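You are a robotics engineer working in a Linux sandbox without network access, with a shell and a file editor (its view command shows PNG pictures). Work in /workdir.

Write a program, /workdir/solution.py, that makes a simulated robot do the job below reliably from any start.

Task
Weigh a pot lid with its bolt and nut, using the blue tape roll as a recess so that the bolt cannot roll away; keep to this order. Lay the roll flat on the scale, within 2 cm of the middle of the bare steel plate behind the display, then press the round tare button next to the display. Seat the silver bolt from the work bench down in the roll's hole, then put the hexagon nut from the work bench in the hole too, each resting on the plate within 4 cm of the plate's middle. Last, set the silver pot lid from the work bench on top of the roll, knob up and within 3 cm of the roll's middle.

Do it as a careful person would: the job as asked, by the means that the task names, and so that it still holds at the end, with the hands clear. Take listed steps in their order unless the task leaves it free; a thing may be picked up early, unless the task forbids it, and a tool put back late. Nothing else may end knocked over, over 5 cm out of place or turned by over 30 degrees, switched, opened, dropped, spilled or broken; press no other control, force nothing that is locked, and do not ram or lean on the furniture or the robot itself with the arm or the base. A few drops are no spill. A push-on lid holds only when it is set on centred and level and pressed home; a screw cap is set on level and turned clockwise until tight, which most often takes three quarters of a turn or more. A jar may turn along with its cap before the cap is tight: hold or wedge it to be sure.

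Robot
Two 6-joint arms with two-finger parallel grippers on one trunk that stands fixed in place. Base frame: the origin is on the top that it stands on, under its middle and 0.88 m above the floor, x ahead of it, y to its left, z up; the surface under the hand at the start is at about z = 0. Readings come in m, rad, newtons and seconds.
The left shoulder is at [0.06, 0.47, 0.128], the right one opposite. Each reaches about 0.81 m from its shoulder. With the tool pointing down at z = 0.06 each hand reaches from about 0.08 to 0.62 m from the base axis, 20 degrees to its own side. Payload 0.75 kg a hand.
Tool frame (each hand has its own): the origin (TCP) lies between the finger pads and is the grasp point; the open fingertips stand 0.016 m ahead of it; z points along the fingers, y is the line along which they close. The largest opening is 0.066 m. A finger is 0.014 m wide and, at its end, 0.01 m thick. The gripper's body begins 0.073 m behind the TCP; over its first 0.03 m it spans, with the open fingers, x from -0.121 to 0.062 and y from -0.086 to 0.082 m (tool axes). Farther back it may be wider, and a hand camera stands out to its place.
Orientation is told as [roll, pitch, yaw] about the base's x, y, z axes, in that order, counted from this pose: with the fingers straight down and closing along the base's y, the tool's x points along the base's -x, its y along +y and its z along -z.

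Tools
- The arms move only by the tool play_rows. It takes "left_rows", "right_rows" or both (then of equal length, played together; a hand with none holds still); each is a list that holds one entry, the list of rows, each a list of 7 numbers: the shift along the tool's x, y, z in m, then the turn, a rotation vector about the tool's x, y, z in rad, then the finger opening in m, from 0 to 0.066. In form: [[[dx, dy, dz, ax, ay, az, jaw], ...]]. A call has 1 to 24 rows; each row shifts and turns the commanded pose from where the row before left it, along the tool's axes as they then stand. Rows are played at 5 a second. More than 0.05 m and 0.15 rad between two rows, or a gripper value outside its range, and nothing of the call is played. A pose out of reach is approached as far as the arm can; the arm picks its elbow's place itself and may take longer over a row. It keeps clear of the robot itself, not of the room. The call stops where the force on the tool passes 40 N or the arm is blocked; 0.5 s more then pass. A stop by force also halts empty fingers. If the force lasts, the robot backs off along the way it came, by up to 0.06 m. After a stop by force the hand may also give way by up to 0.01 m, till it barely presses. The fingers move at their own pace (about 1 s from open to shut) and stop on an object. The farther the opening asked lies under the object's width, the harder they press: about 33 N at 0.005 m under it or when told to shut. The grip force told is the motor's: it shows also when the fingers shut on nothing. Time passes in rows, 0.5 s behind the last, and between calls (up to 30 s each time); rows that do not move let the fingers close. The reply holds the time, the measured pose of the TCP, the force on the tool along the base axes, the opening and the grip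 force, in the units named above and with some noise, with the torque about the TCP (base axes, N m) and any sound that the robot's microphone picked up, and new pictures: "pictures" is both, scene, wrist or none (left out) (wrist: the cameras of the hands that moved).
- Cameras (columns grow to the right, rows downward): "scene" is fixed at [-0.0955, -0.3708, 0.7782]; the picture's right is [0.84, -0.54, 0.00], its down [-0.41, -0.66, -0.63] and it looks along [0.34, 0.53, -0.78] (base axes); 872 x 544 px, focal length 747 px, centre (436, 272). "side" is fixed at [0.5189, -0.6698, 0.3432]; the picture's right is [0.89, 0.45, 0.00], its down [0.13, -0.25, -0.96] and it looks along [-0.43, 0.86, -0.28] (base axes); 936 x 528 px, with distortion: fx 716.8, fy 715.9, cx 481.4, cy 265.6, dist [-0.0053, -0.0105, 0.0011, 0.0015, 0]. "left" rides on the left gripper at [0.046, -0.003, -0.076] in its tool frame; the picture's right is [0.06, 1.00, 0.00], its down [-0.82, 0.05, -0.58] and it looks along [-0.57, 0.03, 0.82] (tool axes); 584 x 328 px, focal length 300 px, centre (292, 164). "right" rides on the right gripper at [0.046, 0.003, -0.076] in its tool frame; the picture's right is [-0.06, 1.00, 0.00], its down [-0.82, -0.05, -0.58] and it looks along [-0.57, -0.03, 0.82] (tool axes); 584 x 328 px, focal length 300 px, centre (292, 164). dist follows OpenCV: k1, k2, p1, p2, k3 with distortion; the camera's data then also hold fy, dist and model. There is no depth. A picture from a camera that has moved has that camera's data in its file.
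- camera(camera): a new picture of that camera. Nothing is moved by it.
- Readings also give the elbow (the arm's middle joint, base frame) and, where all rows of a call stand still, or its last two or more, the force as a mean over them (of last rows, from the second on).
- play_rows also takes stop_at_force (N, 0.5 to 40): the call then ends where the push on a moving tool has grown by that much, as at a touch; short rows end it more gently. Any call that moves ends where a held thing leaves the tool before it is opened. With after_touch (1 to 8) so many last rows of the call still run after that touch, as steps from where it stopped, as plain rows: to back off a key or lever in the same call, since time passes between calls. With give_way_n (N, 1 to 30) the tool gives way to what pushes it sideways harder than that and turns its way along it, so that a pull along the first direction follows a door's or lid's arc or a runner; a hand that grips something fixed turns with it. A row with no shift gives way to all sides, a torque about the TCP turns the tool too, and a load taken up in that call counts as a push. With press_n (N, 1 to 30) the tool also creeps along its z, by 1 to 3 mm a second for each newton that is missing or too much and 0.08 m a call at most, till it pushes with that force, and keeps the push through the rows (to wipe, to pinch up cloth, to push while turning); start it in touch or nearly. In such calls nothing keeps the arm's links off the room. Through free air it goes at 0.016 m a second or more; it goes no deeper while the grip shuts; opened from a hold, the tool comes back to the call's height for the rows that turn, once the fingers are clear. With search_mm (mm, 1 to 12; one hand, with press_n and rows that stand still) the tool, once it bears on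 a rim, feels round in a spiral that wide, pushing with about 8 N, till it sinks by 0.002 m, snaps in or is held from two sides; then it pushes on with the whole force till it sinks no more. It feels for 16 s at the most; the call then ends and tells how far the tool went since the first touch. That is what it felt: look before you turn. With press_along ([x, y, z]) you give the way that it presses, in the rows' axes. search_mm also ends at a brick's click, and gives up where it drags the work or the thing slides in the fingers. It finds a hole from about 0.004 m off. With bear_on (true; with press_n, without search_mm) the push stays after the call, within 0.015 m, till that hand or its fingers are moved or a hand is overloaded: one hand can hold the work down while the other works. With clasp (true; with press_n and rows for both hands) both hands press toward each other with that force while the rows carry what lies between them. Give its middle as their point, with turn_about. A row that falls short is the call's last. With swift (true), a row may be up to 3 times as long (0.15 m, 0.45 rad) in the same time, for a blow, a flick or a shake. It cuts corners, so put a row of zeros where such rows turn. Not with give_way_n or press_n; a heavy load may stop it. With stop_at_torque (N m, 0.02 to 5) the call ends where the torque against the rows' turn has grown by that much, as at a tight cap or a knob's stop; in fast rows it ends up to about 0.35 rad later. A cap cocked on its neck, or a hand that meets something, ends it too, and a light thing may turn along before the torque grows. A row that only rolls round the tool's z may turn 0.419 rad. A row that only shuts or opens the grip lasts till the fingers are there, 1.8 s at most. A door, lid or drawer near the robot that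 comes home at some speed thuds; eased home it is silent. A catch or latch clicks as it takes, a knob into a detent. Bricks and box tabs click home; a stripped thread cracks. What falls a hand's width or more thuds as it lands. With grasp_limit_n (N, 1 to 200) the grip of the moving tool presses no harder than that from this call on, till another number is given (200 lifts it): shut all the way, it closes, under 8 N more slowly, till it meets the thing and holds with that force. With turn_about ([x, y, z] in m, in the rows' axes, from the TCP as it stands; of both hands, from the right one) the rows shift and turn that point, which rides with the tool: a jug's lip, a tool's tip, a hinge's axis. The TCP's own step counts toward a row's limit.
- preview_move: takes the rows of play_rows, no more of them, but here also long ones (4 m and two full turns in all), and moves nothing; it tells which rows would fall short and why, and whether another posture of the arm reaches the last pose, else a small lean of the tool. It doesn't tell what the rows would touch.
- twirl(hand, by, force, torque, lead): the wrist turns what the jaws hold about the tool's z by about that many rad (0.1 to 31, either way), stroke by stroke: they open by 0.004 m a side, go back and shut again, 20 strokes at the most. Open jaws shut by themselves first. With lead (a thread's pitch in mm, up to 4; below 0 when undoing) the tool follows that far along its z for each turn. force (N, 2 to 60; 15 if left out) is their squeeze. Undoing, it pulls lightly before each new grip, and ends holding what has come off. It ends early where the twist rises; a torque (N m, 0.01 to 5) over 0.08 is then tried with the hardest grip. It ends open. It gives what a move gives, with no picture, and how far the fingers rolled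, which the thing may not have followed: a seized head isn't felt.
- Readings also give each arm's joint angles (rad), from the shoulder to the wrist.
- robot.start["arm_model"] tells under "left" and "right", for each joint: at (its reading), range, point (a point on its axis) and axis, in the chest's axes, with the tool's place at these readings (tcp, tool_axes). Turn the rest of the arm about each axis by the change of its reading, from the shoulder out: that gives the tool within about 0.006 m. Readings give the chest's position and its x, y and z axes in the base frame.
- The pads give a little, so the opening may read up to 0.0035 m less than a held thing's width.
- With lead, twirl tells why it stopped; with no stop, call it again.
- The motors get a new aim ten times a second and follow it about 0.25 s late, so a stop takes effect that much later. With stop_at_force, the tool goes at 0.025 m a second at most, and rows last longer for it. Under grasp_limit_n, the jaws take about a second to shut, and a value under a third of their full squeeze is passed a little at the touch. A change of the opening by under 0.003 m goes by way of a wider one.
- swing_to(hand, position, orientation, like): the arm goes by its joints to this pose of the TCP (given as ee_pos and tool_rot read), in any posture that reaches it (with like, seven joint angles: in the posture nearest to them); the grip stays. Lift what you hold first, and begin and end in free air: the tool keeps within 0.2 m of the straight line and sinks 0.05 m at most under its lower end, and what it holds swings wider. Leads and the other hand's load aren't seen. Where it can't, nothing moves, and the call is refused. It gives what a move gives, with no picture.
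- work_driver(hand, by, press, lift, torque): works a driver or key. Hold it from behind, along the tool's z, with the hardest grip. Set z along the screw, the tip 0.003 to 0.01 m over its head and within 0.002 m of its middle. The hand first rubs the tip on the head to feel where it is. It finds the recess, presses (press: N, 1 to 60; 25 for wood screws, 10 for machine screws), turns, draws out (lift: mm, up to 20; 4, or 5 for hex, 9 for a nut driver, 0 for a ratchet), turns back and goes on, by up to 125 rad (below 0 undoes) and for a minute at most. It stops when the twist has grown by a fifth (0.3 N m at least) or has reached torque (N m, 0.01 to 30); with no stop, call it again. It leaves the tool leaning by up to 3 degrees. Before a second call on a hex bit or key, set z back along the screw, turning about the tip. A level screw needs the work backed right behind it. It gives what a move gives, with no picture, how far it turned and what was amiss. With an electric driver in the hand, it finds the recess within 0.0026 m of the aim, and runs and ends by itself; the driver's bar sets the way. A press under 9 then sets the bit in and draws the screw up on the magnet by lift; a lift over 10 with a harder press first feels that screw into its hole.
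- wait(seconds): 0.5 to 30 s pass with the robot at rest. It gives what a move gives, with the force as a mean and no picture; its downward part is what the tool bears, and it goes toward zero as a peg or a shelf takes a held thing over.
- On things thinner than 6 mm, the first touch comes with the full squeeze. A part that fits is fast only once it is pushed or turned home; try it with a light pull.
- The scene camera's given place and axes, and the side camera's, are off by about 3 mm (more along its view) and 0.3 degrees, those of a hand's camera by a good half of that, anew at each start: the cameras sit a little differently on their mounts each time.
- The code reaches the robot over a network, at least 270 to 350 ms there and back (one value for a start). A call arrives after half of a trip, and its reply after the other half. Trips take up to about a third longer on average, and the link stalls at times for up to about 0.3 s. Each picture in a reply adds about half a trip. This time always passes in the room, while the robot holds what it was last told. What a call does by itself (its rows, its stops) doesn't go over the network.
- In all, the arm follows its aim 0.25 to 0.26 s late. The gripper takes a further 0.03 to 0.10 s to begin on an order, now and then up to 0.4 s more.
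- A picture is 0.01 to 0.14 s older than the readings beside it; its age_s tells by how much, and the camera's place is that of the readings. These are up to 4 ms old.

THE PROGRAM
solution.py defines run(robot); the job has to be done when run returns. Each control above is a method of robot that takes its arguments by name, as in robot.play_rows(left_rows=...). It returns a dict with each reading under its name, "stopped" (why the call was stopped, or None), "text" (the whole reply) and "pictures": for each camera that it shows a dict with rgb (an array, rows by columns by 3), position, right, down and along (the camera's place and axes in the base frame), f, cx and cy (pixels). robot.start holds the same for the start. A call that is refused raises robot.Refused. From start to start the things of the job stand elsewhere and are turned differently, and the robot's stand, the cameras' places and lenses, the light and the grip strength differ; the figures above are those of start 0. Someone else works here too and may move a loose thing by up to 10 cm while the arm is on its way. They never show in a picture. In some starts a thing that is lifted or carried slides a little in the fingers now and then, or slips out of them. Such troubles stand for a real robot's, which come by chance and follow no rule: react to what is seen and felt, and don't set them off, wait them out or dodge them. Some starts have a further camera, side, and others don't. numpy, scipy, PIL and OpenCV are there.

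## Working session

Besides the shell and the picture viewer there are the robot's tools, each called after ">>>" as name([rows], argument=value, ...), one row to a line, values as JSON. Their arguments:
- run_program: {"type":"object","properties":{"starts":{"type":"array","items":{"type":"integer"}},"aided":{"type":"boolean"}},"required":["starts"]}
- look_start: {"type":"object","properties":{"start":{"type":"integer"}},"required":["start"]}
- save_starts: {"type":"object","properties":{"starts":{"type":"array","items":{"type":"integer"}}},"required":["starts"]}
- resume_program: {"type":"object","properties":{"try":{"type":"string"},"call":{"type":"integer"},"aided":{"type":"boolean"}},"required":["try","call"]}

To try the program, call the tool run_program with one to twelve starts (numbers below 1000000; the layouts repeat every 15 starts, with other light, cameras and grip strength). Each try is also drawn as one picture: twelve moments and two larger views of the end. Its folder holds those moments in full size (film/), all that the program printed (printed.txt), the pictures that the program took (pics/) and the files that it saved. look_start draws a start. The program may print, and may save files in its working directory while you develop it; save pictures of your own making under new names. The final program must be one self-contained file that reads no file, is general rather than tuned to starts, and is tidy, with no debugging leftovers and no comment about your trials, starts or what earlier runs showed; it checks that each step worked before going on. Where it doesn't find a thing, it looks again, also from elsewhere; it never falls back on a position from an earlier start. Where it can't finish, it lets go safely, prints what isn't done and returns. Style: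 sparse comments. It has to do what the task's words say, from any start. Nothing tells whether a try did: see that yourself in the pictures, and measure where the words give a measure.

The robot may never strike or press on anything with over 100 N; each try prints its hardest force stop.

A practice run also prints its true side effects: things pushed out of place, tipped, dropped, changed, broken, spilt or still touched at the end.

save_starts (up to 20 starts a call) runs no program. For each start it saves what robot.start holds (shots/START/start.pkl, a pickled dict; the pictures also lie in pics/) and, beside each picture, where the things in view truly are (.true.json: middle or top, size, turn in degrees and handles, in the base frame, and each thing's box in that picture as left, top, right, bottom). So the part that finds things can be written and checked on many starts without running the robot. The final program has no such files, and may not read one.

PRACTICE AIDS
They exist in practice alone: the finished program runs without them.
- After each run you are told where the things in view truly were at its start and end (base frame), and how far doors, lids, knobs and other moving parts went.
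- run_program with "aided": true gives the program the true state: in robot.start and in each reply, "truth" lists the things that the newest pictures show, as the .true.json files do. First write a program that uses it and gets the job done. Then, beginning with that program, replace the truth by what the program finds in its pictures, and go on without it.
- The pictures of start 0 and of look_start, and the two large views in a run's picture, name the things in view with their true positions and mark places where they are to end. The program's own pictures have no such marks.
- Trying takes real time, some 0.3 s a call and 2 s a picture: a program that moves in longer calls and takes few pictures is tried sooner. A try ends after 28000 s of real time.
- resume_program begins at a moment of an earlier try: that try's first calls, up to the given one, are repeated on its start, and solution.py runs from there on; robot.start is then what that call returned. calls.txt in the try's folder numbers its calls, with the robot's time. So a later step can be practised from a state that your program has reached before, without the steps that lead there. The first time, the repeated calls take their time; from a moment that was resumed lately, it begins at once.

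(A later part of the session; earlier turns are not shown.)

View /tmp/a.png

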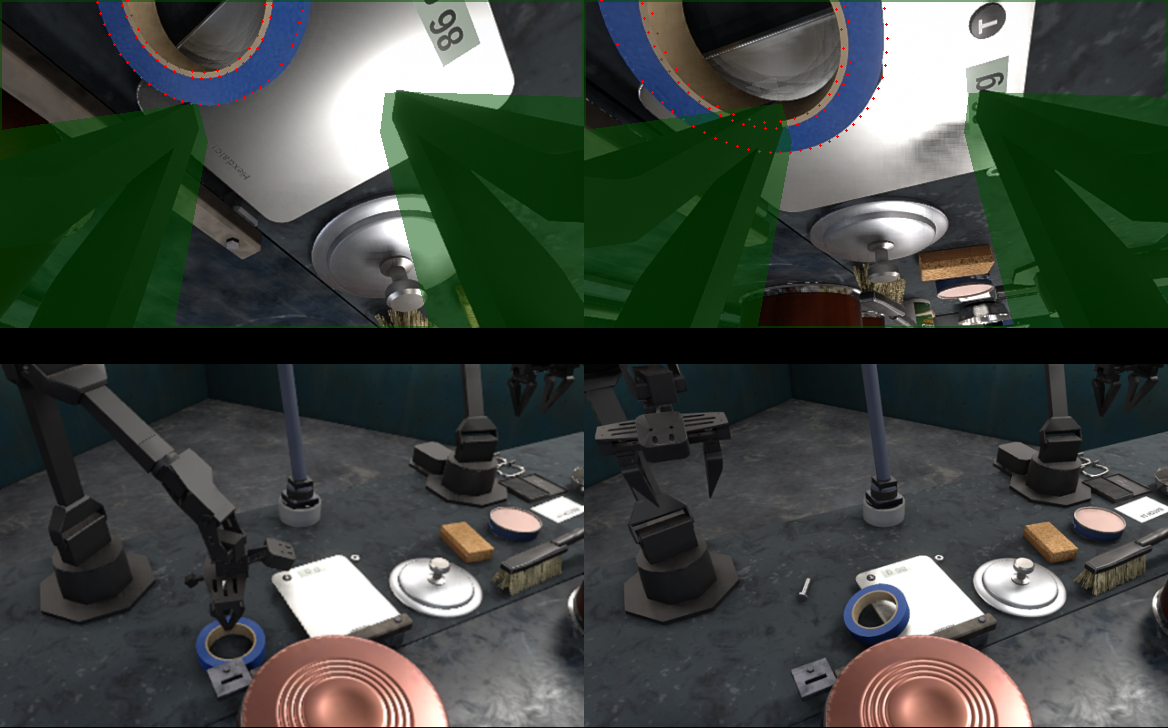

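```bash
cd /workdir && cat build.sh && wc -l src/*.py dev/*.py && cat src/a_head.py src/b_things.py
```

```text
#!/bin/bash
# build.sh [trace|moves]: concatenates src into solution.py
cd /workdir; cat src/[a-z]_*.py > solution.py
if [ -n "$1" ]; then echo "_MOVES = $([ $1 = moves ] && echo True || echo False)" >> solution.py; cat dev/trace.py >> solution.py; fi
python3 -c "import ast;ast.parse(open('solution.py').read())" && wc -l solution.py
  126 src/a_head.py
  141 src/b_things.py
  162 src/c_see.py
   75 src/d_kin.py
  167 src/e_arm.py
  375 src/f_job.py
   19 dev/an1.py
   24 dev/an2.py
   16 dev/an3.py
   58 dev/base.py
   24 dev/core.py
   77 dev/fit0.py
   19 dev/t1.py
    8 dev/t10.py
   41 dev/t2.py
   24 dev/t3.py
   13 dev/t4.py
   11 dev/t5.py
    9 dev/t6.py
   13 dev/t7.py
   11 dev/t8.py
   24 dev/t9.py
  141 dev/trace.py
   26 dev/util.py
   19 dev/views.py
 1623 total
"""Weigh a pot lid with its bolt and nut, with a tape roll as a recess.

Things are found by fitting their outlines to the pictures. Each arm first learns its
joint offsets from views of the scale, so that its camera and fingers agree with the room.
Poses are 4 x 4 matrices in the base frame; a thing's origin is the middle of its underside.
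"""
from collections import namedtuple
from copy import copy
from operator import attrgetter

import cv2
import numpy as np
from scipy.optimize import least_squares
from scipy.spatial.transform import Rotation

UP = np.array([0.0, 0.0, 1.0])
DOWN = np.diag([-1.0, 1.0, -1.0])
BENCH = (0.03, 0.45, -0.56, 0.56)
WIDE, TIP = 0.066, 0.016


class Mishap(Exception):
    """A step went wrong and can be tried again."""


class Trouble(Exception):
    """The job cannot go on."""


# ---------------------------------------------------------------- geometry

def rot(vector):
    return Rotation.from_rotvec(vector).as_matrix()


def rotvec(matrix):
    return Rotation.from_matrix(matrix).as_rotvec()


def frame(position, axes=np.eye(3)):
    pose = np.eye(4)
    pose[:3, :3], pose[:3, 3] = axes, position
    return pose


def level(position, yaw=0.0):
    return frame(position, rot(UP * yaw))


def hand_pose(tip, yaw=0.0, lean=0.0):
    """The tool's pose with the fingertips at tip, pointing down and leaning ahead."""
    axes = rot(UP * yaw) @ rot([0, -lean, 0]) @ DOWN
    return frame(tip - TIP * axes[:, 2], axes)


def apply(pose, points):
    return np.asarray(points) @ pose[:3, :3].T + pose[:3, 3]


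def inverse(pose):
    return frame(-pose[:3, :3].T @ pose[:3, 3], pose[:3, :3].T)


def nudged(pose, twist):
    return frame(pose[:3, 3] + twist[:3], rot(twist[3:]) @ pose[:3, :3])


def twist_between(a, b):
    return np.r_[b[:3, 3] - a[:3, 3], rotvec(b[:3, :3] @ a[:3, :3].T)]


def raised(pose, height):
    return frame(pose[:3, 3] + UP * height, pose[:3, :3])


def yaw_of(pose):
    return np.arctan2(pose[1, 0], pose[0, 0])


def tilt_of(pose):
    return np.arccos(np.clip(pose[2, 2], -1, 1))


def square(position, half):
    return position[0] - half, position[0] + half, position[1] - half, position[1] + half


def apart(a, b):
    return np.linalg.norm(a[:2, 3] - b[:2, 3])


def heading(yaw):
    return np.array([np.cos(yaw), np.sin(yaw), 0.0])


def wrap(angle, period=2 * np.pi):
    return (angle + period / 2) % period - period / 2


def arc(radius, z, count, start=0.0, end=2 * np.pi, centre=(0.0, 0.0)):
    a = np.linspace(start, end, count + 1)
    return np.c_[centre[0] + radius * np.cos(a), centre[1] + radius * np.sin(a), np.full(len(a), z)]


def along(line, step):
    """Rows of point and direction, spread over a polyline."""
    line = np.asarray(line, float)
    run = np.r_[0, np.cumsum(np.linalg.norm(np.diff(line, axis=0), axis=1))]
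    count = max(1, round(run[-1] / step))
    at = (np.arange(count) + 0.5) * run[-1] / count
    piece = np.searchsorted(run, at) - 1
    way = (line[piece + 1] - line[piece]) / (run[piece + 1] - run[piece])[:, None]
    return np.c_[line[piece] + way * (at - run[piece])[:, None], way]


def circle(radius, z, count, centre=(0.0, 0.0)):
    points = arc(radius, z, count, centre=centre)[:-1]
    return np.c_[points, np.cross(UP, points - [*centre, z]) / radius]


def silhouette(points, eye, step):
    """The outline of a small convex body as seen from the eye."""
    across = np.linalg.svd((eye - points.mean(0))[None])[2][1:]
    hull = cv2.convexHull(np.float32(points @ across.T * 1000), returnPoints=False)[:, 0]
    return along(points[np.r_[hull, hull[0]]], step)


# ---------------------------------------------------------------- the things

def ramp(value, low, high):
    return float(np.clip((value - low) / (high - low), 0, 1))


def silver(colours):
    return 1 - ramp(np.median((colours.max(1) + 10) / (colours.min(1) + 10)), 1.35, 1.7) if len(colours) else 0.0


class Thing:
    """The model of a thing.

    outline: edges to fit; layers: level edges to search for; body, around: where its colour is judged;
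    blocks: its solid parts (x, half length, half width, rounding, top); pinch: where the fingertips go.
    """

    turns, grain, hole, small, berth = [0.0], 0.0, -1.0, False, -0.04
    alike, jitters = np.radians(np.arange(0, 360, 15)), [np.eye(4)]

    def gap(self, pose, points, floor=0.0):
        """The distance of each point from the parts that stand over the floor."""
        x, y, z = np.moveaxis(apply(inverse(pose), points), -1, 0)
        gap = np.ones_like(x)
        for middle, length, width, rounding, top in self.blocks:
            if pose[2, 3] + top > floor + 0.005:
                a, b = np.abs(x - middle) - length, np.abs(y) - width
                plan = np.hypot(np.maximum(a, 0), np.maximum(b, 0)) + np.minimum(np.maximum(a, b), 0)
                gap = np.minimum(gap, np.max([plan - rounding, self.hole - plan, z - top], axis=0))
        return gap

    def edges(self, eye):
        return self.outline

    def variants(self, pose):
        return [pose]

    def likeness(self, view, pose):
        body, around = view.colours(apply(pose, self.body)), view.colours(apply(pose, self.around))
        return self.judge(body, around, pose[2, 3]) if min(len(body), len(around)) >= 4 else 0.0

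    def judge(self, body, around, floor):
        grey = around.mean(1)
        ground = np.median(grey)
        unrest = np.percentile(np.abs(grey - ground), 65) + 0.06 * ground + 1
        contrast = ramp((np.percentile(body.mean(1), 40) - ground) / unrest, 0.5, 5)
        # On the steel plate a steel part need not be lighter than its ground.
        return silver(body) * (0.7 + 0.3 * contrast if abs(floor - Scale.height) < 0.004 else contrast)


class Scale(Thing):
    name, height, size, grid, turns = "scale", 0.018, 0.14, 0.0025, np.radians(np.arange(0, 360, 4))
    plate = np.array([0.018, 0.0, 0.018])
    button = np.array([-0.0855, -0.055, 0.021])
    corners = [arc(0.02, 0.0175, 6, k * np.pi / 2, (k + 1) * np.pi / 2, (x * 0.0895, y * 0.0645))
               for k, (x, y) in enumerate([(1, 1), (-1, 1), (-1, -1), (1, -1)])]
    display = np.array([[-0.073, 0.03, 0.018], [-0.097, 0.03, 0.018], [-0.097, -0.03, 0.018],
                        [-0.073, -0.03, 0.018], [-0.073, 0.03, 0.018]])
    outline = np.vstack([along(np.vstack(corners + [corners[0][:1]]), 0.007), along(display, 0.003),
                         circle(0.009, 0.02, 16, button[:2])])
    layers = [(0.018, outline)]
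    blocks = [(0, 0.09, 0.065, 0.02, height)]
    distance, sure = 0.33, 0.5

    def likeness(self, view, pose):
        return 1.0


class Roll(Thing):
    name, height, size, grid = "roll", 0.025, 0.06, 0.0015
    outer, core, hole = 0.056, 0.0412, 0.0378
    top = np.vstack([circle(outer, height, 64), circle(core, height, 48), circle(hole, height, 32)])
    layers = [(height, top[:112])]
    body, around = arc(0.049, height, 48), arc(0.0395, height, 48)
    blocks = [(0, 0, 0, outer, height)]
    pinches, width, slack = [(0, 0.047, 0.005), (0, -0.047, 0.005)], 0.0175, 0.01
    distance, sure = 0.23, 0.55

    def edges(self, eye):
        foot = circle(self.outer, 0.0, 48)
        return np.vstack([self.top, foot[foot[:, :2] @ eye[:2] > 2 * self.outer ** 2]])

    def judge(self, body, around, floor):
        blue, core = (np.log((c[:, 2] + 5) / (c[:, 0] + 5)) for c in (body, around))
        return ramp(np.percentile(blue, 60) - np.percentile(core, 40), 0.1, 0.5)


class Lid(Thing):
    name, height, size, grid = "lid", 0.062, 0.092, 0.002
    radius, knob, hollow = 0.0875, 0.019, 0.016
    layers = [(0.0035, circle(radius, 0.0035, 80)), (0.0145, circle(0.0695, 0.0145, 48)), (0.056, circle(knob, 0.056, 24))]
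    outline = np.vstack([edges for _, edges in layers] + [circle(0.015, 0.0605, 16)])
    body = np.vstack([arc(0.079, 0.006, 40), arc(0.05, 0.018, 40)])
    blocks = [(0, 0, 0, radius, 0.012), (0, 0, 0, 0.072, 0.03), (0, 0, 0, knob, height)]
    pinches, width, slack = [(0, 0, 0.04)], 0.038, 0.014
    distance, sure = 0.26, 0.42

    def likeness(self, view, pose):
        return silver(view.colours(apply(pose, self.body)))


class Nut(Thing):
    name, height, size, grid, turns = "nut", 0.008, 0.012, 0.0007, np.radians(np.arange(0, 60, 10))
    jitters = [level(point) for point in np.vstack([[0, 0, 0], arc(0.002, 0, 4)[:-1]])]
    outline = np.vstack([along(arc(0.0098, 0.0073, 6), 0.0019), circle(0.0042, height, 14)])
    layers = [(height, outline)]
    body, around = arc(0.0066, height, 18), np.vstack([arc(0.014, 0.005, 18), arc(0.018, 0.005, 18)])
    blocks, hull = [(0, 0, 0, 0.0095, height)], arc(0.0095, 0.004, 6)
    pinches, width, slack = [(0, 0, 0.002)], 0.016, 0.008
    distance, sure, small, alike, berth = 0.2, 0.58, True, np.radians(np.arange(0, 360, 60)), 0.003


class Bolt(Thing):
    name, height, size, grid, turns = "bolt", 0.017, 0.034, 0.001, np.radians(np.arange(0, 360, 9))
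    grain, jitters = 0.0013, [level([x, y, 0], turn) for x in (-0.002, 0.002) for y in (-0.002, 0, 0.002) for turn in (-0.05, 0.05)]
    lying = frame([0, 0, 0.0069], rot([0, 0.066, 0]) @ rot([0, np.pi / 2, 0]) @ rot(UP * np.pi / 2))
    head = apply(lying, np.vstack([arc(0.0096, z, 6) for z in (-0.028, -0.022)]))
    shank = apply(lying, np.vstack([arc(0.0037, z, 16) for z in (-0.022, 0.028)]))
    body = apply(lying, np.linspace(-0.026, 0.026, 27)[:, None] * UP)
    around = np.vstack([arc(0.014, 0.007, 10, -np.pi / 2, np.pi / 2, (0.022, 0)),
                        arc(0.016, 0.007, 10, np.pi / 2, 1.5 * np.pi, (-0.024, 0)), body[::3] + [0, 0.012, 0], body[::3] - [0, 0.012, 0]])
    blocks, hull = [(0, 0.024, 0, 0.005, 0.013), (-0.025, 0.003, 0.009, 0.001, height)], np.vstack([head, shank[::4]])
    pinches, width, slack = [(-0.003, 0, 0.002)], 0.0095, 0.01
    distance, sure, small, alike, berth = 0.2, 0.48, True, [0.0, np.pi], -0.002

    def __init__(self):
        self.layers = [(0.008, self.edges(UP * 10))]

    def edges(self, eye):
        head, shank = silhouette(self.head, eye, 0.0016), silhouette(self.shank, eye, 0.0024)
        joined = (head[:, 0] > -0.025) & (np.abs(head[:, 1]) < 0.006) & (np.abs(head[:, 3]) < 0.7)
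        neck = along([[-0.0215, -0.003, 0.0125], [-0.0215, 0.003, 0.0125]], 0.002)
        return np.vstack([head[~joined], shank[shank[:, 0] > -0.018], neck])

    def variants(self, pose):
        return [pose, pose @ level([0.006, 0, 0], np.pi)]


SCALE, ROLL, LID, NUT, BOLT = Scale(), Roll(), Lid(), Nut(), Bolt()
```

```bash
cd /workdir && cat src/c_see.py src/d_kin.py
```

```text
# ---------------------------------------------------------------- seeing

Match = namedtuple("Match", "pose merit score seen likeness information")
merit = attrgetter("merit")
FAINT = 0.018


def edge_field(rgb, valid, coarse=1.0):
    """Per pixel: the doubled-angle direction of the colour gradient, and its squared strength."""
    image = cv2.GaussianBlur(rgb.astype(np.float32), (0, 0), 0.8 * coarse)
    light = cv2.GaussianBlur(image.mean(2), (0, 0), 4 * coarse) + 25
    gx, gy = (cv2.Sobel(image, cv2.CV_32F, *d) * coarse / (8 * light[..., None]) for d in ((1, 0), (0, 1)))
    xx, yy, xy = (gx * gx).mean(2), (gy * gy).mean(2), (gx * gy).mean(2)
    return np.dstack([xx - yy, 2 * xy, xx + yy]) * valid[..., None].astype(np.float32)


def highlights(rgb):
    """How far each pixel is lighter than the ground about it, from 0 to 1."""
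    grey = rgb.min(2)
    return np.clip((np.log((grey + 10.0) / (cv2.medianBlur(grey, 41) + 10.0)) - 0.1) / 0.5, 0, 1).astype(np.float32)


def sample(image, pixels, method=cv2.INTER_LINEAR):
    pixels = (pixels - 0.5).astype(np.float32)
    return cv2.remap(image, pixels[..., 0], pixels[..., 1], method)


class View:
    """A picture with its camera's pose."""

    def __init__(self, picture, pose=None):
        self.rgb = np.ascontiguousarray(picture["rgb"])
        self.pose = camera_pose(picture) if pose is None else pose
        self.focal = np.array([picture["f"], picture.get("fy", picture["f"])])
        self.centre = np.array([picture["cx"], picture["cy"]])
        self.dist = picture.get("dist")
        self.valid = np.zeros(self.rgb.shape[:2], np.uint8)
        self.valid[2:-2, 2:-2] = 1
        self.fields = {}

    def without(self, *bodies):
        """The same view, blind where these convex bodies stand."""
        view = copy(self)
        view.valid, view.fields = self.valid.copy(), {}
        for points in bodies:
            ahead = points[(points - self.pose[:3, 3]) @ self.pose[:3, 2] > 0.005]
            cv2.fillConvexPoly(view.valid, cv2.convexHull(np.int32(self.project(ahead))), 0)
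        return view

    def project(self, points):
        local = (points - self.pose[:3, 3]) @ self.pose[:3, :3]
        x, y = np.moveaxis(local[..., :2] / np.maximum(local[..., 2:], 1e-3), -1, 0)
        if self.dist is not None:
            k1, k2, p1, p2, k3 = self.dist
            r2 = x * x + y * y
            k = 1 + np.polyval([k3, k2, k1, 0], np.minimum(r2, 1))
            x, y = x * k + 2 * p1 * x * y + p2 * (r2 + 2 * x * x), y * k + p1 * (r2 + 2 * y * y) + 2 * p2 * x * y
        return np.clip(np.stack([x, y], -1) * self.focal + self.centre, -5000, 5000)

    def shows(self, points):
        return sample(self.valid, self.project(points)[None], cv2.INTER_NEAREST)[0] > 0

    def colours(self, points):
        return sample(self.rgb, self.project(points)[None])[0][self.shows(points)].astype(float)

    def candidates(self, thing, area, floor=0.0, count=4, turns=None, allowed=None):
        """The level poses in an area (x0, x1, y0, y1) where the thing's outline matches best."""
        turns, bright = thing.turns if turns is None else turns, thing.small and floor != SCALE.height
        step, pad = thing.grid, int((thing.size + 0.009) / thing.grid) + 1
        xs, ys = (np.arange(lo - pad * step, hi + (pad + 1) * step, step) for lo, hi in (area[:2], area[2:]))
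        x, y = np.meshgrid(xs, ys)
        places = np.dstack([x, y, np.full_like(x, floor)])[pad:-pad, pad:-pad]
        possible = allowed(places) if allowed else True
        if not np.any(possible):
            return []
        scores = np.zeros((len(turns), *places.shape[:2]), np.float32)
        for z, edges in thing.layers:
            pixels = self.project(np.dstack([x, y, np.full_like(x, floor + z)]))
            image = sample(self.rgb, pixels, cv2.INTER_CUBIC)
            valid = cv2.erode(sample(self.valid, pixels, cv2.INTER_NEAREST), np.ones((3, 3)))
            field = edge_field(image, valid)
            field = cv2.GaussianBlur(field[..., :2] / (field[..., 2:] + (3 * FAINT) ** 2), (0, 0), 0.8)
            if bright:
                field = np.dstack([field, highlights(image) * valid])
            for score, turn in zip(scores, turns):
                stencil = np.zeros((2 * pad + 1, 2 * pad + 1, field.shape[2]), np.float32)
                cells = lambda points: tuple((np.rint((points @ rot(UP * turn).T)[:, 1::-1] / step).astype(int) + pad).T)
                angle = 2 * (np.arctan2(edges[:, 3], -edges[:, 4]) + turn)
                np.add.at(stencil[..., :2], cells(edges[:, :3]), np.c_[np.cos(angle), np.sin(angle)])
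                if bright:
                    np.add.at(stencil[..., 2], cells(thing.body), 0.6 * len(edges) / len(thing.body))
                    np.add.at(stencil[..., 2], cells(thing.around), -0.9 * len(edges) / len(thing.around))
                score += cv2.matchTemplate(field, stencil, cv2.TM_CCORR)
        best, found = scores.max(0) * possible, []
        while len(found) < count and best.max() > 0:
            row, column = np.unravel_index(best.argmax(), best.shape)
            found.append(level(places[row, column], turns[scores[:, row, column].argmax()]))
            cv2.circle(best, (int(column), int(row)), 6, 0, -1)
        return found

    def measure(self, thing, pose, reach, coarse):
        """For each outline point in view: how it moves with the pose, and the nearest edge's offset and strength."""
        edges = thing.edges(apply(inverse(pose), self.pose[:3, 3]))
        points = apply(pose, edges[:, :3])
        shown = self.shows(points)
        if shown.sum() < 8:
            return None
        points, ways = points[shown], edges[shown, 3:] @ pose[:3, :3].T
        pixels = self.project(points)
        slope = (self.project(points[:, None] + 1e-4 * np.eye(3)) - pixels[:, None]) / 1e-4
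        normal = np.einsum("ni,nij->nj", ways, slope)[:, ::-1] * [1, -1]
        normal /= np.linalg.norm(normal, axis=1, keepdims=True) + 1e-9
        shift = np.einsum("nij,nj->ni", slope, normal) / coarse
        steps = np.arange(-reach - 0.5, reach + 0.6, 0.5)
        if coarse not in self.fields:
            self.fields[coarse] = edge_field(self.rgb, self.valid, coarse)
        field = sample(self.fields[coarse], pixels[:, None] + coarse * normal[:, None] * steps[:, None], cv2.INTER_CUBIC)
        u, v = normal.T[..., None]
        square = field[..., 0] * (u * u - v * v) + field[..., 1] * 2 * u * v
        profile = np.sqrt(np.maximum(2 * square - field[..., 2], 0))
        before, here, after = profile[:, :-2], profile[:, 1:-1], profile[:, 2:]
        peaks = np.where((here >= before) & (here > after), here, 0)
        pick = np.arange(len(points)), (np.sqrt(peaks) * np.exp(-0.7 * (steps[1:-1] / reach) ** 2)).argmax(1)
        bend = np.minimum(before[pick] - 2 * here[pick] + after[pick], -1e-9)
        offset = steps[1:-1][pick[1]] + np.clip(0.25 * (before[pick] - after[pick]) / bend, -0.25, 0.25)
        strength = peaks[pick] ** 2 / (peaks[pick] ** 2 + FAINT ** 2)
        return np.c_[shift, np.cross(points - pose[:3, 3], shift)], offset, strength, shown.mean()

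    def fit(self, thing, pose, spread, reach=4):
        """Pulls the outline onto the picture's edges; spread is the doubt in pose (shifts, then turns)."""
        prior, twist = np.diag(np.asarray(spread, float) ** -2), np.zeros(6)
        coarse = max(1.0, round(2 * thing.grain * self.focal[0] / np.linalg.norm((pose - self.pose)[:3, 3])) / 2)
        for reach in np.maximum(np.round(reach * np.array([1, 1, 0.7, 0.5, 0.3, 0, 0])), 2):
            found = self.measure(thing, nudged(pose, twist), reach, coarse)
            if found is None:
                return Match(pose, 0.0, 0.0, 0.0, 0.0, None)
            slope, offset, strength, seen = found
            change = np.zeros(6)
            for width in reach * np.array([0.8, 0.5, 0.3]):
                weight = strength / (1 + ((offset - slope @ change) / width) ** 2) ** 2
                information = slope.T @ (slope * weight[:, None])
                change = np.linalg.solve(information + prior, slope.T @ (weight * offset) - prior @ twist)
            twist += change
        score = np.mean(strength * np.exp(-((offset - slope @ change) / 1.3) ** 2))
        pose = nudged(pose, twist)
        likeness, whole = thing.likeness(self, pose), min(1, (seen / 0.78) ** 2 if thing.small else seen / 0.42)
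        return Match(pose, score * (0.3 + 0.7 * likeness) * whole, score, seen, likeness, information)


def camera_pose(picture):
    axes = np.c_[picture["right"], picture["down"], picture["along"]]
    return frame(picture["position"], Rotation.from_matrix(axes).as_matrix())


def finger_points(jaw, side, margin=0.0, heights=(0.0, 0.012, 0.024, 0.04, 0.058, 0.07)):
    """Corners of one wedge-shaped finger in the tool frame, at some heights over its tip."""
    return np.array([[sx * (0.0052 + 0.37 * min(h, 0.064) + margin),
                      side * (jaw / 2 + (0.0015 + 0.38 * h + margin if outer else -margin)),
                      0.016 - h + (margin if h == 0 else 0)]
                     for h in heights for sx in (-1, 1) for outer in (0, 1)])


# ---------------------------------------------------------------- the arms

JOINTS = [0, 1, 3, 4, 5, 6]


class Chain:
    """The kinematics of one arm."""

    def __init__(self, start, hand):
        model, chest = start["arm_model"][hand], np.array(start["chest position"])
        self.home, self.limits, axes, points = (np.array(model[k])[JOINTS] for k in ("at", "range", "axis", "point"))
        self.axes, self.points = axes / np.linalg.norm(axes, axis=1, keepdims=True), points + chest
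        self.tool = frame(model["tcp"] + chest, Rotation.from_matrix(np.array(model["tool_axes"]).T).as_matrix())

    def forward(self, angles, slopes=False):
        link, axes, points = np.eye(4), [], []
        for turn, axis, point in zip(rot(self.axes * (angles - self.home)[:, None]), self.axes, self.points):
            axes.append(link[:3, :3] @ axis)
            points.append(apply(link, point))
            link = link @ frame(point - turn @ point, turn)
        pose = link @ self.tool
        return (pose, np.c_[np.cross(axes, pose[:3, 3] - points), axes].T) if slopes else pose

    def solve(self, pose, angles):
        for _ in range(25):
            now, slope = self.forward(angles, True)
            error = twist_between(now, pose)
            if np.abs(error).max() < 3e-5:
                return angles
            step = np.linalg.solve(slope.T @ slope + 1e-5 * np.eye(6), slope.T @ error)
            angles = np.clip(angles + step * min(1, 0.5 / np.abs(step).max()), *self.limits.T)
        return None


class Calibration:
    """Joint offsets, the camera's seat on the hand and a level shift of the arm, learnt from sightings."""

    SPREAD = np.r_[0.025, 0.012, 0.02, 0.05, 0.04, 0.05, [0.0015] * 3, [0.003] * 3, 0.006, 0.006, 0.01]
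    JITTER = np.diag(np.r_[[0.0006] * 3, [0.003] * 3] ** 2)

    def __init__(self, chain, lens):
        self.chain, self.nominal = chain, lens
        self.reset()

    def reset(self):
        self.values, self.sightings = np.zeros(15), []

    def tool(self, angles, values=None):
        v = self.values if values is None else values
        return level([v[12], v[13], 0], v[14]) @ self.chain.forward(angles + v[:6])

    def lens(self, values=None):
        return nudged(self.nominal, (self.values if values is None else values)[6:12])

    def angles(self, pose, near):
        v = self.values
        angles = self.chain.solve(inverse(level([v[12], v[13], 0], v[14])) @ pose, near + v[:6])
        return None if angles is None else angles - v[:6]

    def add(self, angles, view, match, truth):
        doubt = np.linalg.inv(match.information / 2 + np.eye(6)) + self.JITTER
        weight = np.linalg.cholesky(np.linalg.inv(doubt)).T
        self.sightings.append((angles, inverse(view.pose) @ match.pose, truth, weight))
        self.values = least_squares(self.misfit, self.values, x_scale=self.SPREAD, loss="soft_l1", f_scale=2).x

    def misfit(self, values):
        errors = [weight @ twist_between(truth, self.tool(angles, values) @ self.lens(values) @ seen)
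                  for angles, seen, truth, weight in self.sightings]
        return np.concatenate(errors + [values / self.SPREAD])


def read_pose(reply, hand):
    return frame(reply[hand + "_ee_pos"], Rotation.from_euler("xyz", reply[hand + "_tool_rot"]).as_matrix() @ DOWN)
```

```bash
cd /workdir && cat src/e_arm.py
```

```text
def rows_between(a, b, jaw):
    shift, turn = (b - a)[:3, 3], rotvec(a[:3, :3].T @ b[:3, :3])
    count = int(max(np.linalg.norm(shift) / 0.045, np.linalg.norm(turn) / 0.14)) + 1
    return [[*(a[:3, :3] @ rot(turn * k / count)).T @ shift / count, *turn / count, jaw] for k in range(count)]


class Arm:
    """Moves one arm along straight lines, with a lead that makes up for sag and joint friction."""

    # Command minus reading of a joint that turns back, then forth; the shoulder's is per metre of reach.
    LEAD = np.array([[-0.0025, -0.085, -0.013, -0.005, -0.0045, -0.0035], [0.0025, -0.003, 0.004, 0.005, 0.0045, 0.0035]])
    LEEWAY = np.array([0.008, 0.04, 0.02, 0.012, 0.012, 0.012])
    REACH, WRIST, CRUISE = 0.584, 0.2, 0.115

    def __init__(self, robot, hand):
        self.robot, self.hand = robot, hand
        self.chain = Chain(robot.start, hand)
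        self.shoulder = self.chain.points[1]
        lens = inverse(read_pose(robot.start, hand)) @ camera_pose(robot.start["pictures"][hand])
        self.model = Calibration(self.chain, lens)
        self.lead, self.way = self.LEAD.copy(), np.zeros(6, int)
        self.jaw, self.held, self.parked = WIDE, 0.0, False
        self.command = read_pose(robot.start, hand)
        self.read(robot.start)

    def read(self, reply):
        rough = np.array(reply[self.hand + "_joint angles"])[JOINTS]
        exact = self.chain.solve(read_pose(reply, self.hand), rough)
        self.angles, self.opening = rough if exact is None else exact, reply[self.hand + "_opening"]

    @property
    def pose(self):
        return self.model.tool(self.angles)

    def bearing(self, position):
        return np.arctan2(position[..., 1] - self.shoulder[1], position[..., 0] - self.shoulder[0])

    def strain(self, poses):
        """How far the wrist is from the shoulder, and how far it is rolled, at each pose."""
        wrist = poses[..., :3, 3] - self.WRIST * poses[..., :3, 2]
        roll = wrap(self.bearing(wrist) - np.arctan2(-poses[..., 1, 0], -poses[..., 0, 0]))
        return np.linalg.norm(wrist - self.shoulder, axis=-1), roll

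    def solve(self, pose):
        """The joint angles for a pose, with the elbow bent and the wrist unflipped, or None."""
        sense = self.chain.axes[0, 2]
        seed = np.array([sense * self.bearing(pose[:3, 3]), 0.2, 1.4, 0.0, 1.5, sense * self.strain(pose)[1]])
        angles = self.model.angles(pose, seed)
        if angles is None or angles[2] < 0.4 or abs(angles[3]) > 1.2 or angles[4] < 0.15:
            return None
        return angles if (np.abs(self.chain.limits - angles[:, None]) > 0.06).all() else None

    def gain(self, angles):
        return np.array([1, np.linalg.norm(self.chain.forward(angles)[:2, 3] - self.shoulder[:2]), 1, 1, 1, 1])

    def play(self, rows, **options):
        self.parked = False
        for first in range(0, len(rows), 24):
            part = np.array(rows[first:first + 24], float).tolist()
            reply = self.robot.play_rows(**{self.hand + "_rows": [part]}, **options)
            self.read(reply)
            if reply["stopped"]:
                self.command = read_pose(reply, self.hand)
            if self.opening < self.held / 2:
                self.held = 0.0
                raise Mishap("it slipped out of the fingers")
            if reply["stopped"]:
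                raise Mishap(reply["stopped"])
        return reply

    def rest(self, count=1):
        return [[0.0] * 6 + [self.jaw]] * count

    def move(self, goal, step=0.025, tolerance=0.02):
        """Goes straight to a pose; tells whether it got there."""
        start, end = self.pose, self.solve(goal)
        if end is None:
            raise Mishap("out of reach")
        count = int(max(np.linalg.norm((goal - start)[:3, 3]) / step, np.abs(end - self.angles).max() / 0.11)) + 1
        rows, command, way, mark = [], self.command, self.way, self.angles
        for share in np.arange(1, count + 1) / count:
            angles = self.angles + share * (end - self.angles)
            angles = self.model.angles(frame((start + share * (goal - start))[:3, 3], self.model.tool(angles)[:3, :3]), angles)
            if angles is None:
                raise Mishap("the way is out of reach")
            turned = np.abs(angles - mark) > 0.0012
            way, mark = np.where(turned, angles > mark, way), np.where(turned, angles, mark)
            aim = angles + self.lead[way, range(6)] * self.gain(angles)
            rows += rows_between(command, self.chain.forward(aim), self.jaw)
            command = self.chain.forward(aim)
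        self.command, self.way = command, way
        self.play(rows + self.rest())
        if self.pose[2, 3] - goal[2, 3] > tolerance or apart(self.pose, goal) > 0.025:
            return False
        self.lead[way, range(6)] = (aim - self.angles) / self.gain(self.angles)
        self.lead = np.clip(self.lead, self.LEAD - self.LEEWAY, self.LEAD + self.LEEWAY)
        return True

    def rise(self, height):
        """Straight up to a height, or as far as the arm reaches."""
        for z in np.arange(height, self.pose[2, 3] + 0.004, -0.008):
            goal = raised(self.pose, z - self.pose[2, 3])
            if self.solve(goal) is not None:
                self.move(goal, 0.015)
                break

    def travel(self, goal, height=CRUISE):
        """Up, across and down."""
        over = goal
        if apart(self.pose, goal) > 0.02 or np.linalg.norm(twist_between(self.pose, goal)[3:]) > 0.3:
            self.rise(height)
            over = raised(goal, max(height - goal[2, 3], 0))
            while self.solve(over) is None and over[2, 3] > goal[2, 3] + 0.008:
                over = raised(over, -0.008)
        if not all(self.move(pose) for pose in ([over, goal] if over[2, 3] > goal[2, 3] + 0.002 else [goal])):
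            raise Mishap("something is in the way")

    def lower(self, goal, heights):
        """Sinks by stages, each making up for the error of the last; tells whether the way was free."""
        heights = [height for height in heights if goal[2, 3] + height < self.pose[2, 3] - 0.005] or heights[-1:]
        return all(self.move(raised(goal, height), 0.007, 0.005 if stage else 0.008) for stage, height in enumerate(heights))

    def touch(self, depth, give):
        """Creeps down by depth at most, till the tool trails its command by give; tells whether it did."""
        start = self.pose[2, 3]
        for drop in np.arange(1, 30) * 0.002:
            before, self.command = self.command, raised(self.command, -0.002)
            self.play(rows_between(before, self.command, self.jaw))
            sunk = start - self.pose[2, 3]
            if drop - sunk > give or sunk > depth:
                break
        return drop - sunk > give

    def grip(self, jaw):
        self.held, jaw = 0.0, min(jaw, WIDE)
        if abs(jaw - self.jaw) > 0.003:
            self.jaw = jaw
            self.play(self.rest(2))

    def look(self, gap=0.0):
        """The hand camera's view, blind to the fingers; gap widens the strip that is kept between them."""
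        picture = self.play(self.rest(), pictures="wrist")["pictures"][self.hand]
        fingers = [apply(self.pose, finger_points(self.opening + gap, side, 0.002)) for side in (-1, 1)]
        return View(picture, self.pose @ self.model.lens()).without(*fingers)

    def viewpoint(self, target, distance, turn=0.0):
        """A pose in reach from which the target shows between the open fingers, or None."""
        sight = self.model.nominal[:3, 3] + distance * np.array([-0.41, 0, 0.91])
        for lean in np.arange(0, 0.65, 0.1):
            axes = hand_pose(target, self.bearing(target) + turn, lean)[:3, :3]
            pose = frame(target - axes @ sight, axes)
            pose = raised(pose, max(self.CRUISE - pose[2, 3], 0))
            if self.strain(pose)[0] < self.REACH and self.solve(pose) is not None:
                return pose

    def park(self):
        if self.parked:
            return
        self.rise(0.17)
        goal = frame(self.shoulder * [1, 0.9, 0] + [0.16, 0, 0.28], DOWN)
        self.way, like = np.array([0, 0, 1, 0, 0, 0]), np.zeros(7)
        like[JOINTS] = self.solve(goal)
        reply = self.robot.swing_to(hand=self.hand, position=goal[:3, 3].tolist(), orientation=[0.0] * 3, like=like.tolist())
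        self.read(reply)
        self.command, self.parked = read_pose(reply, self.hand) if reply["stopped"] else goal, not reply["stopped"]
```

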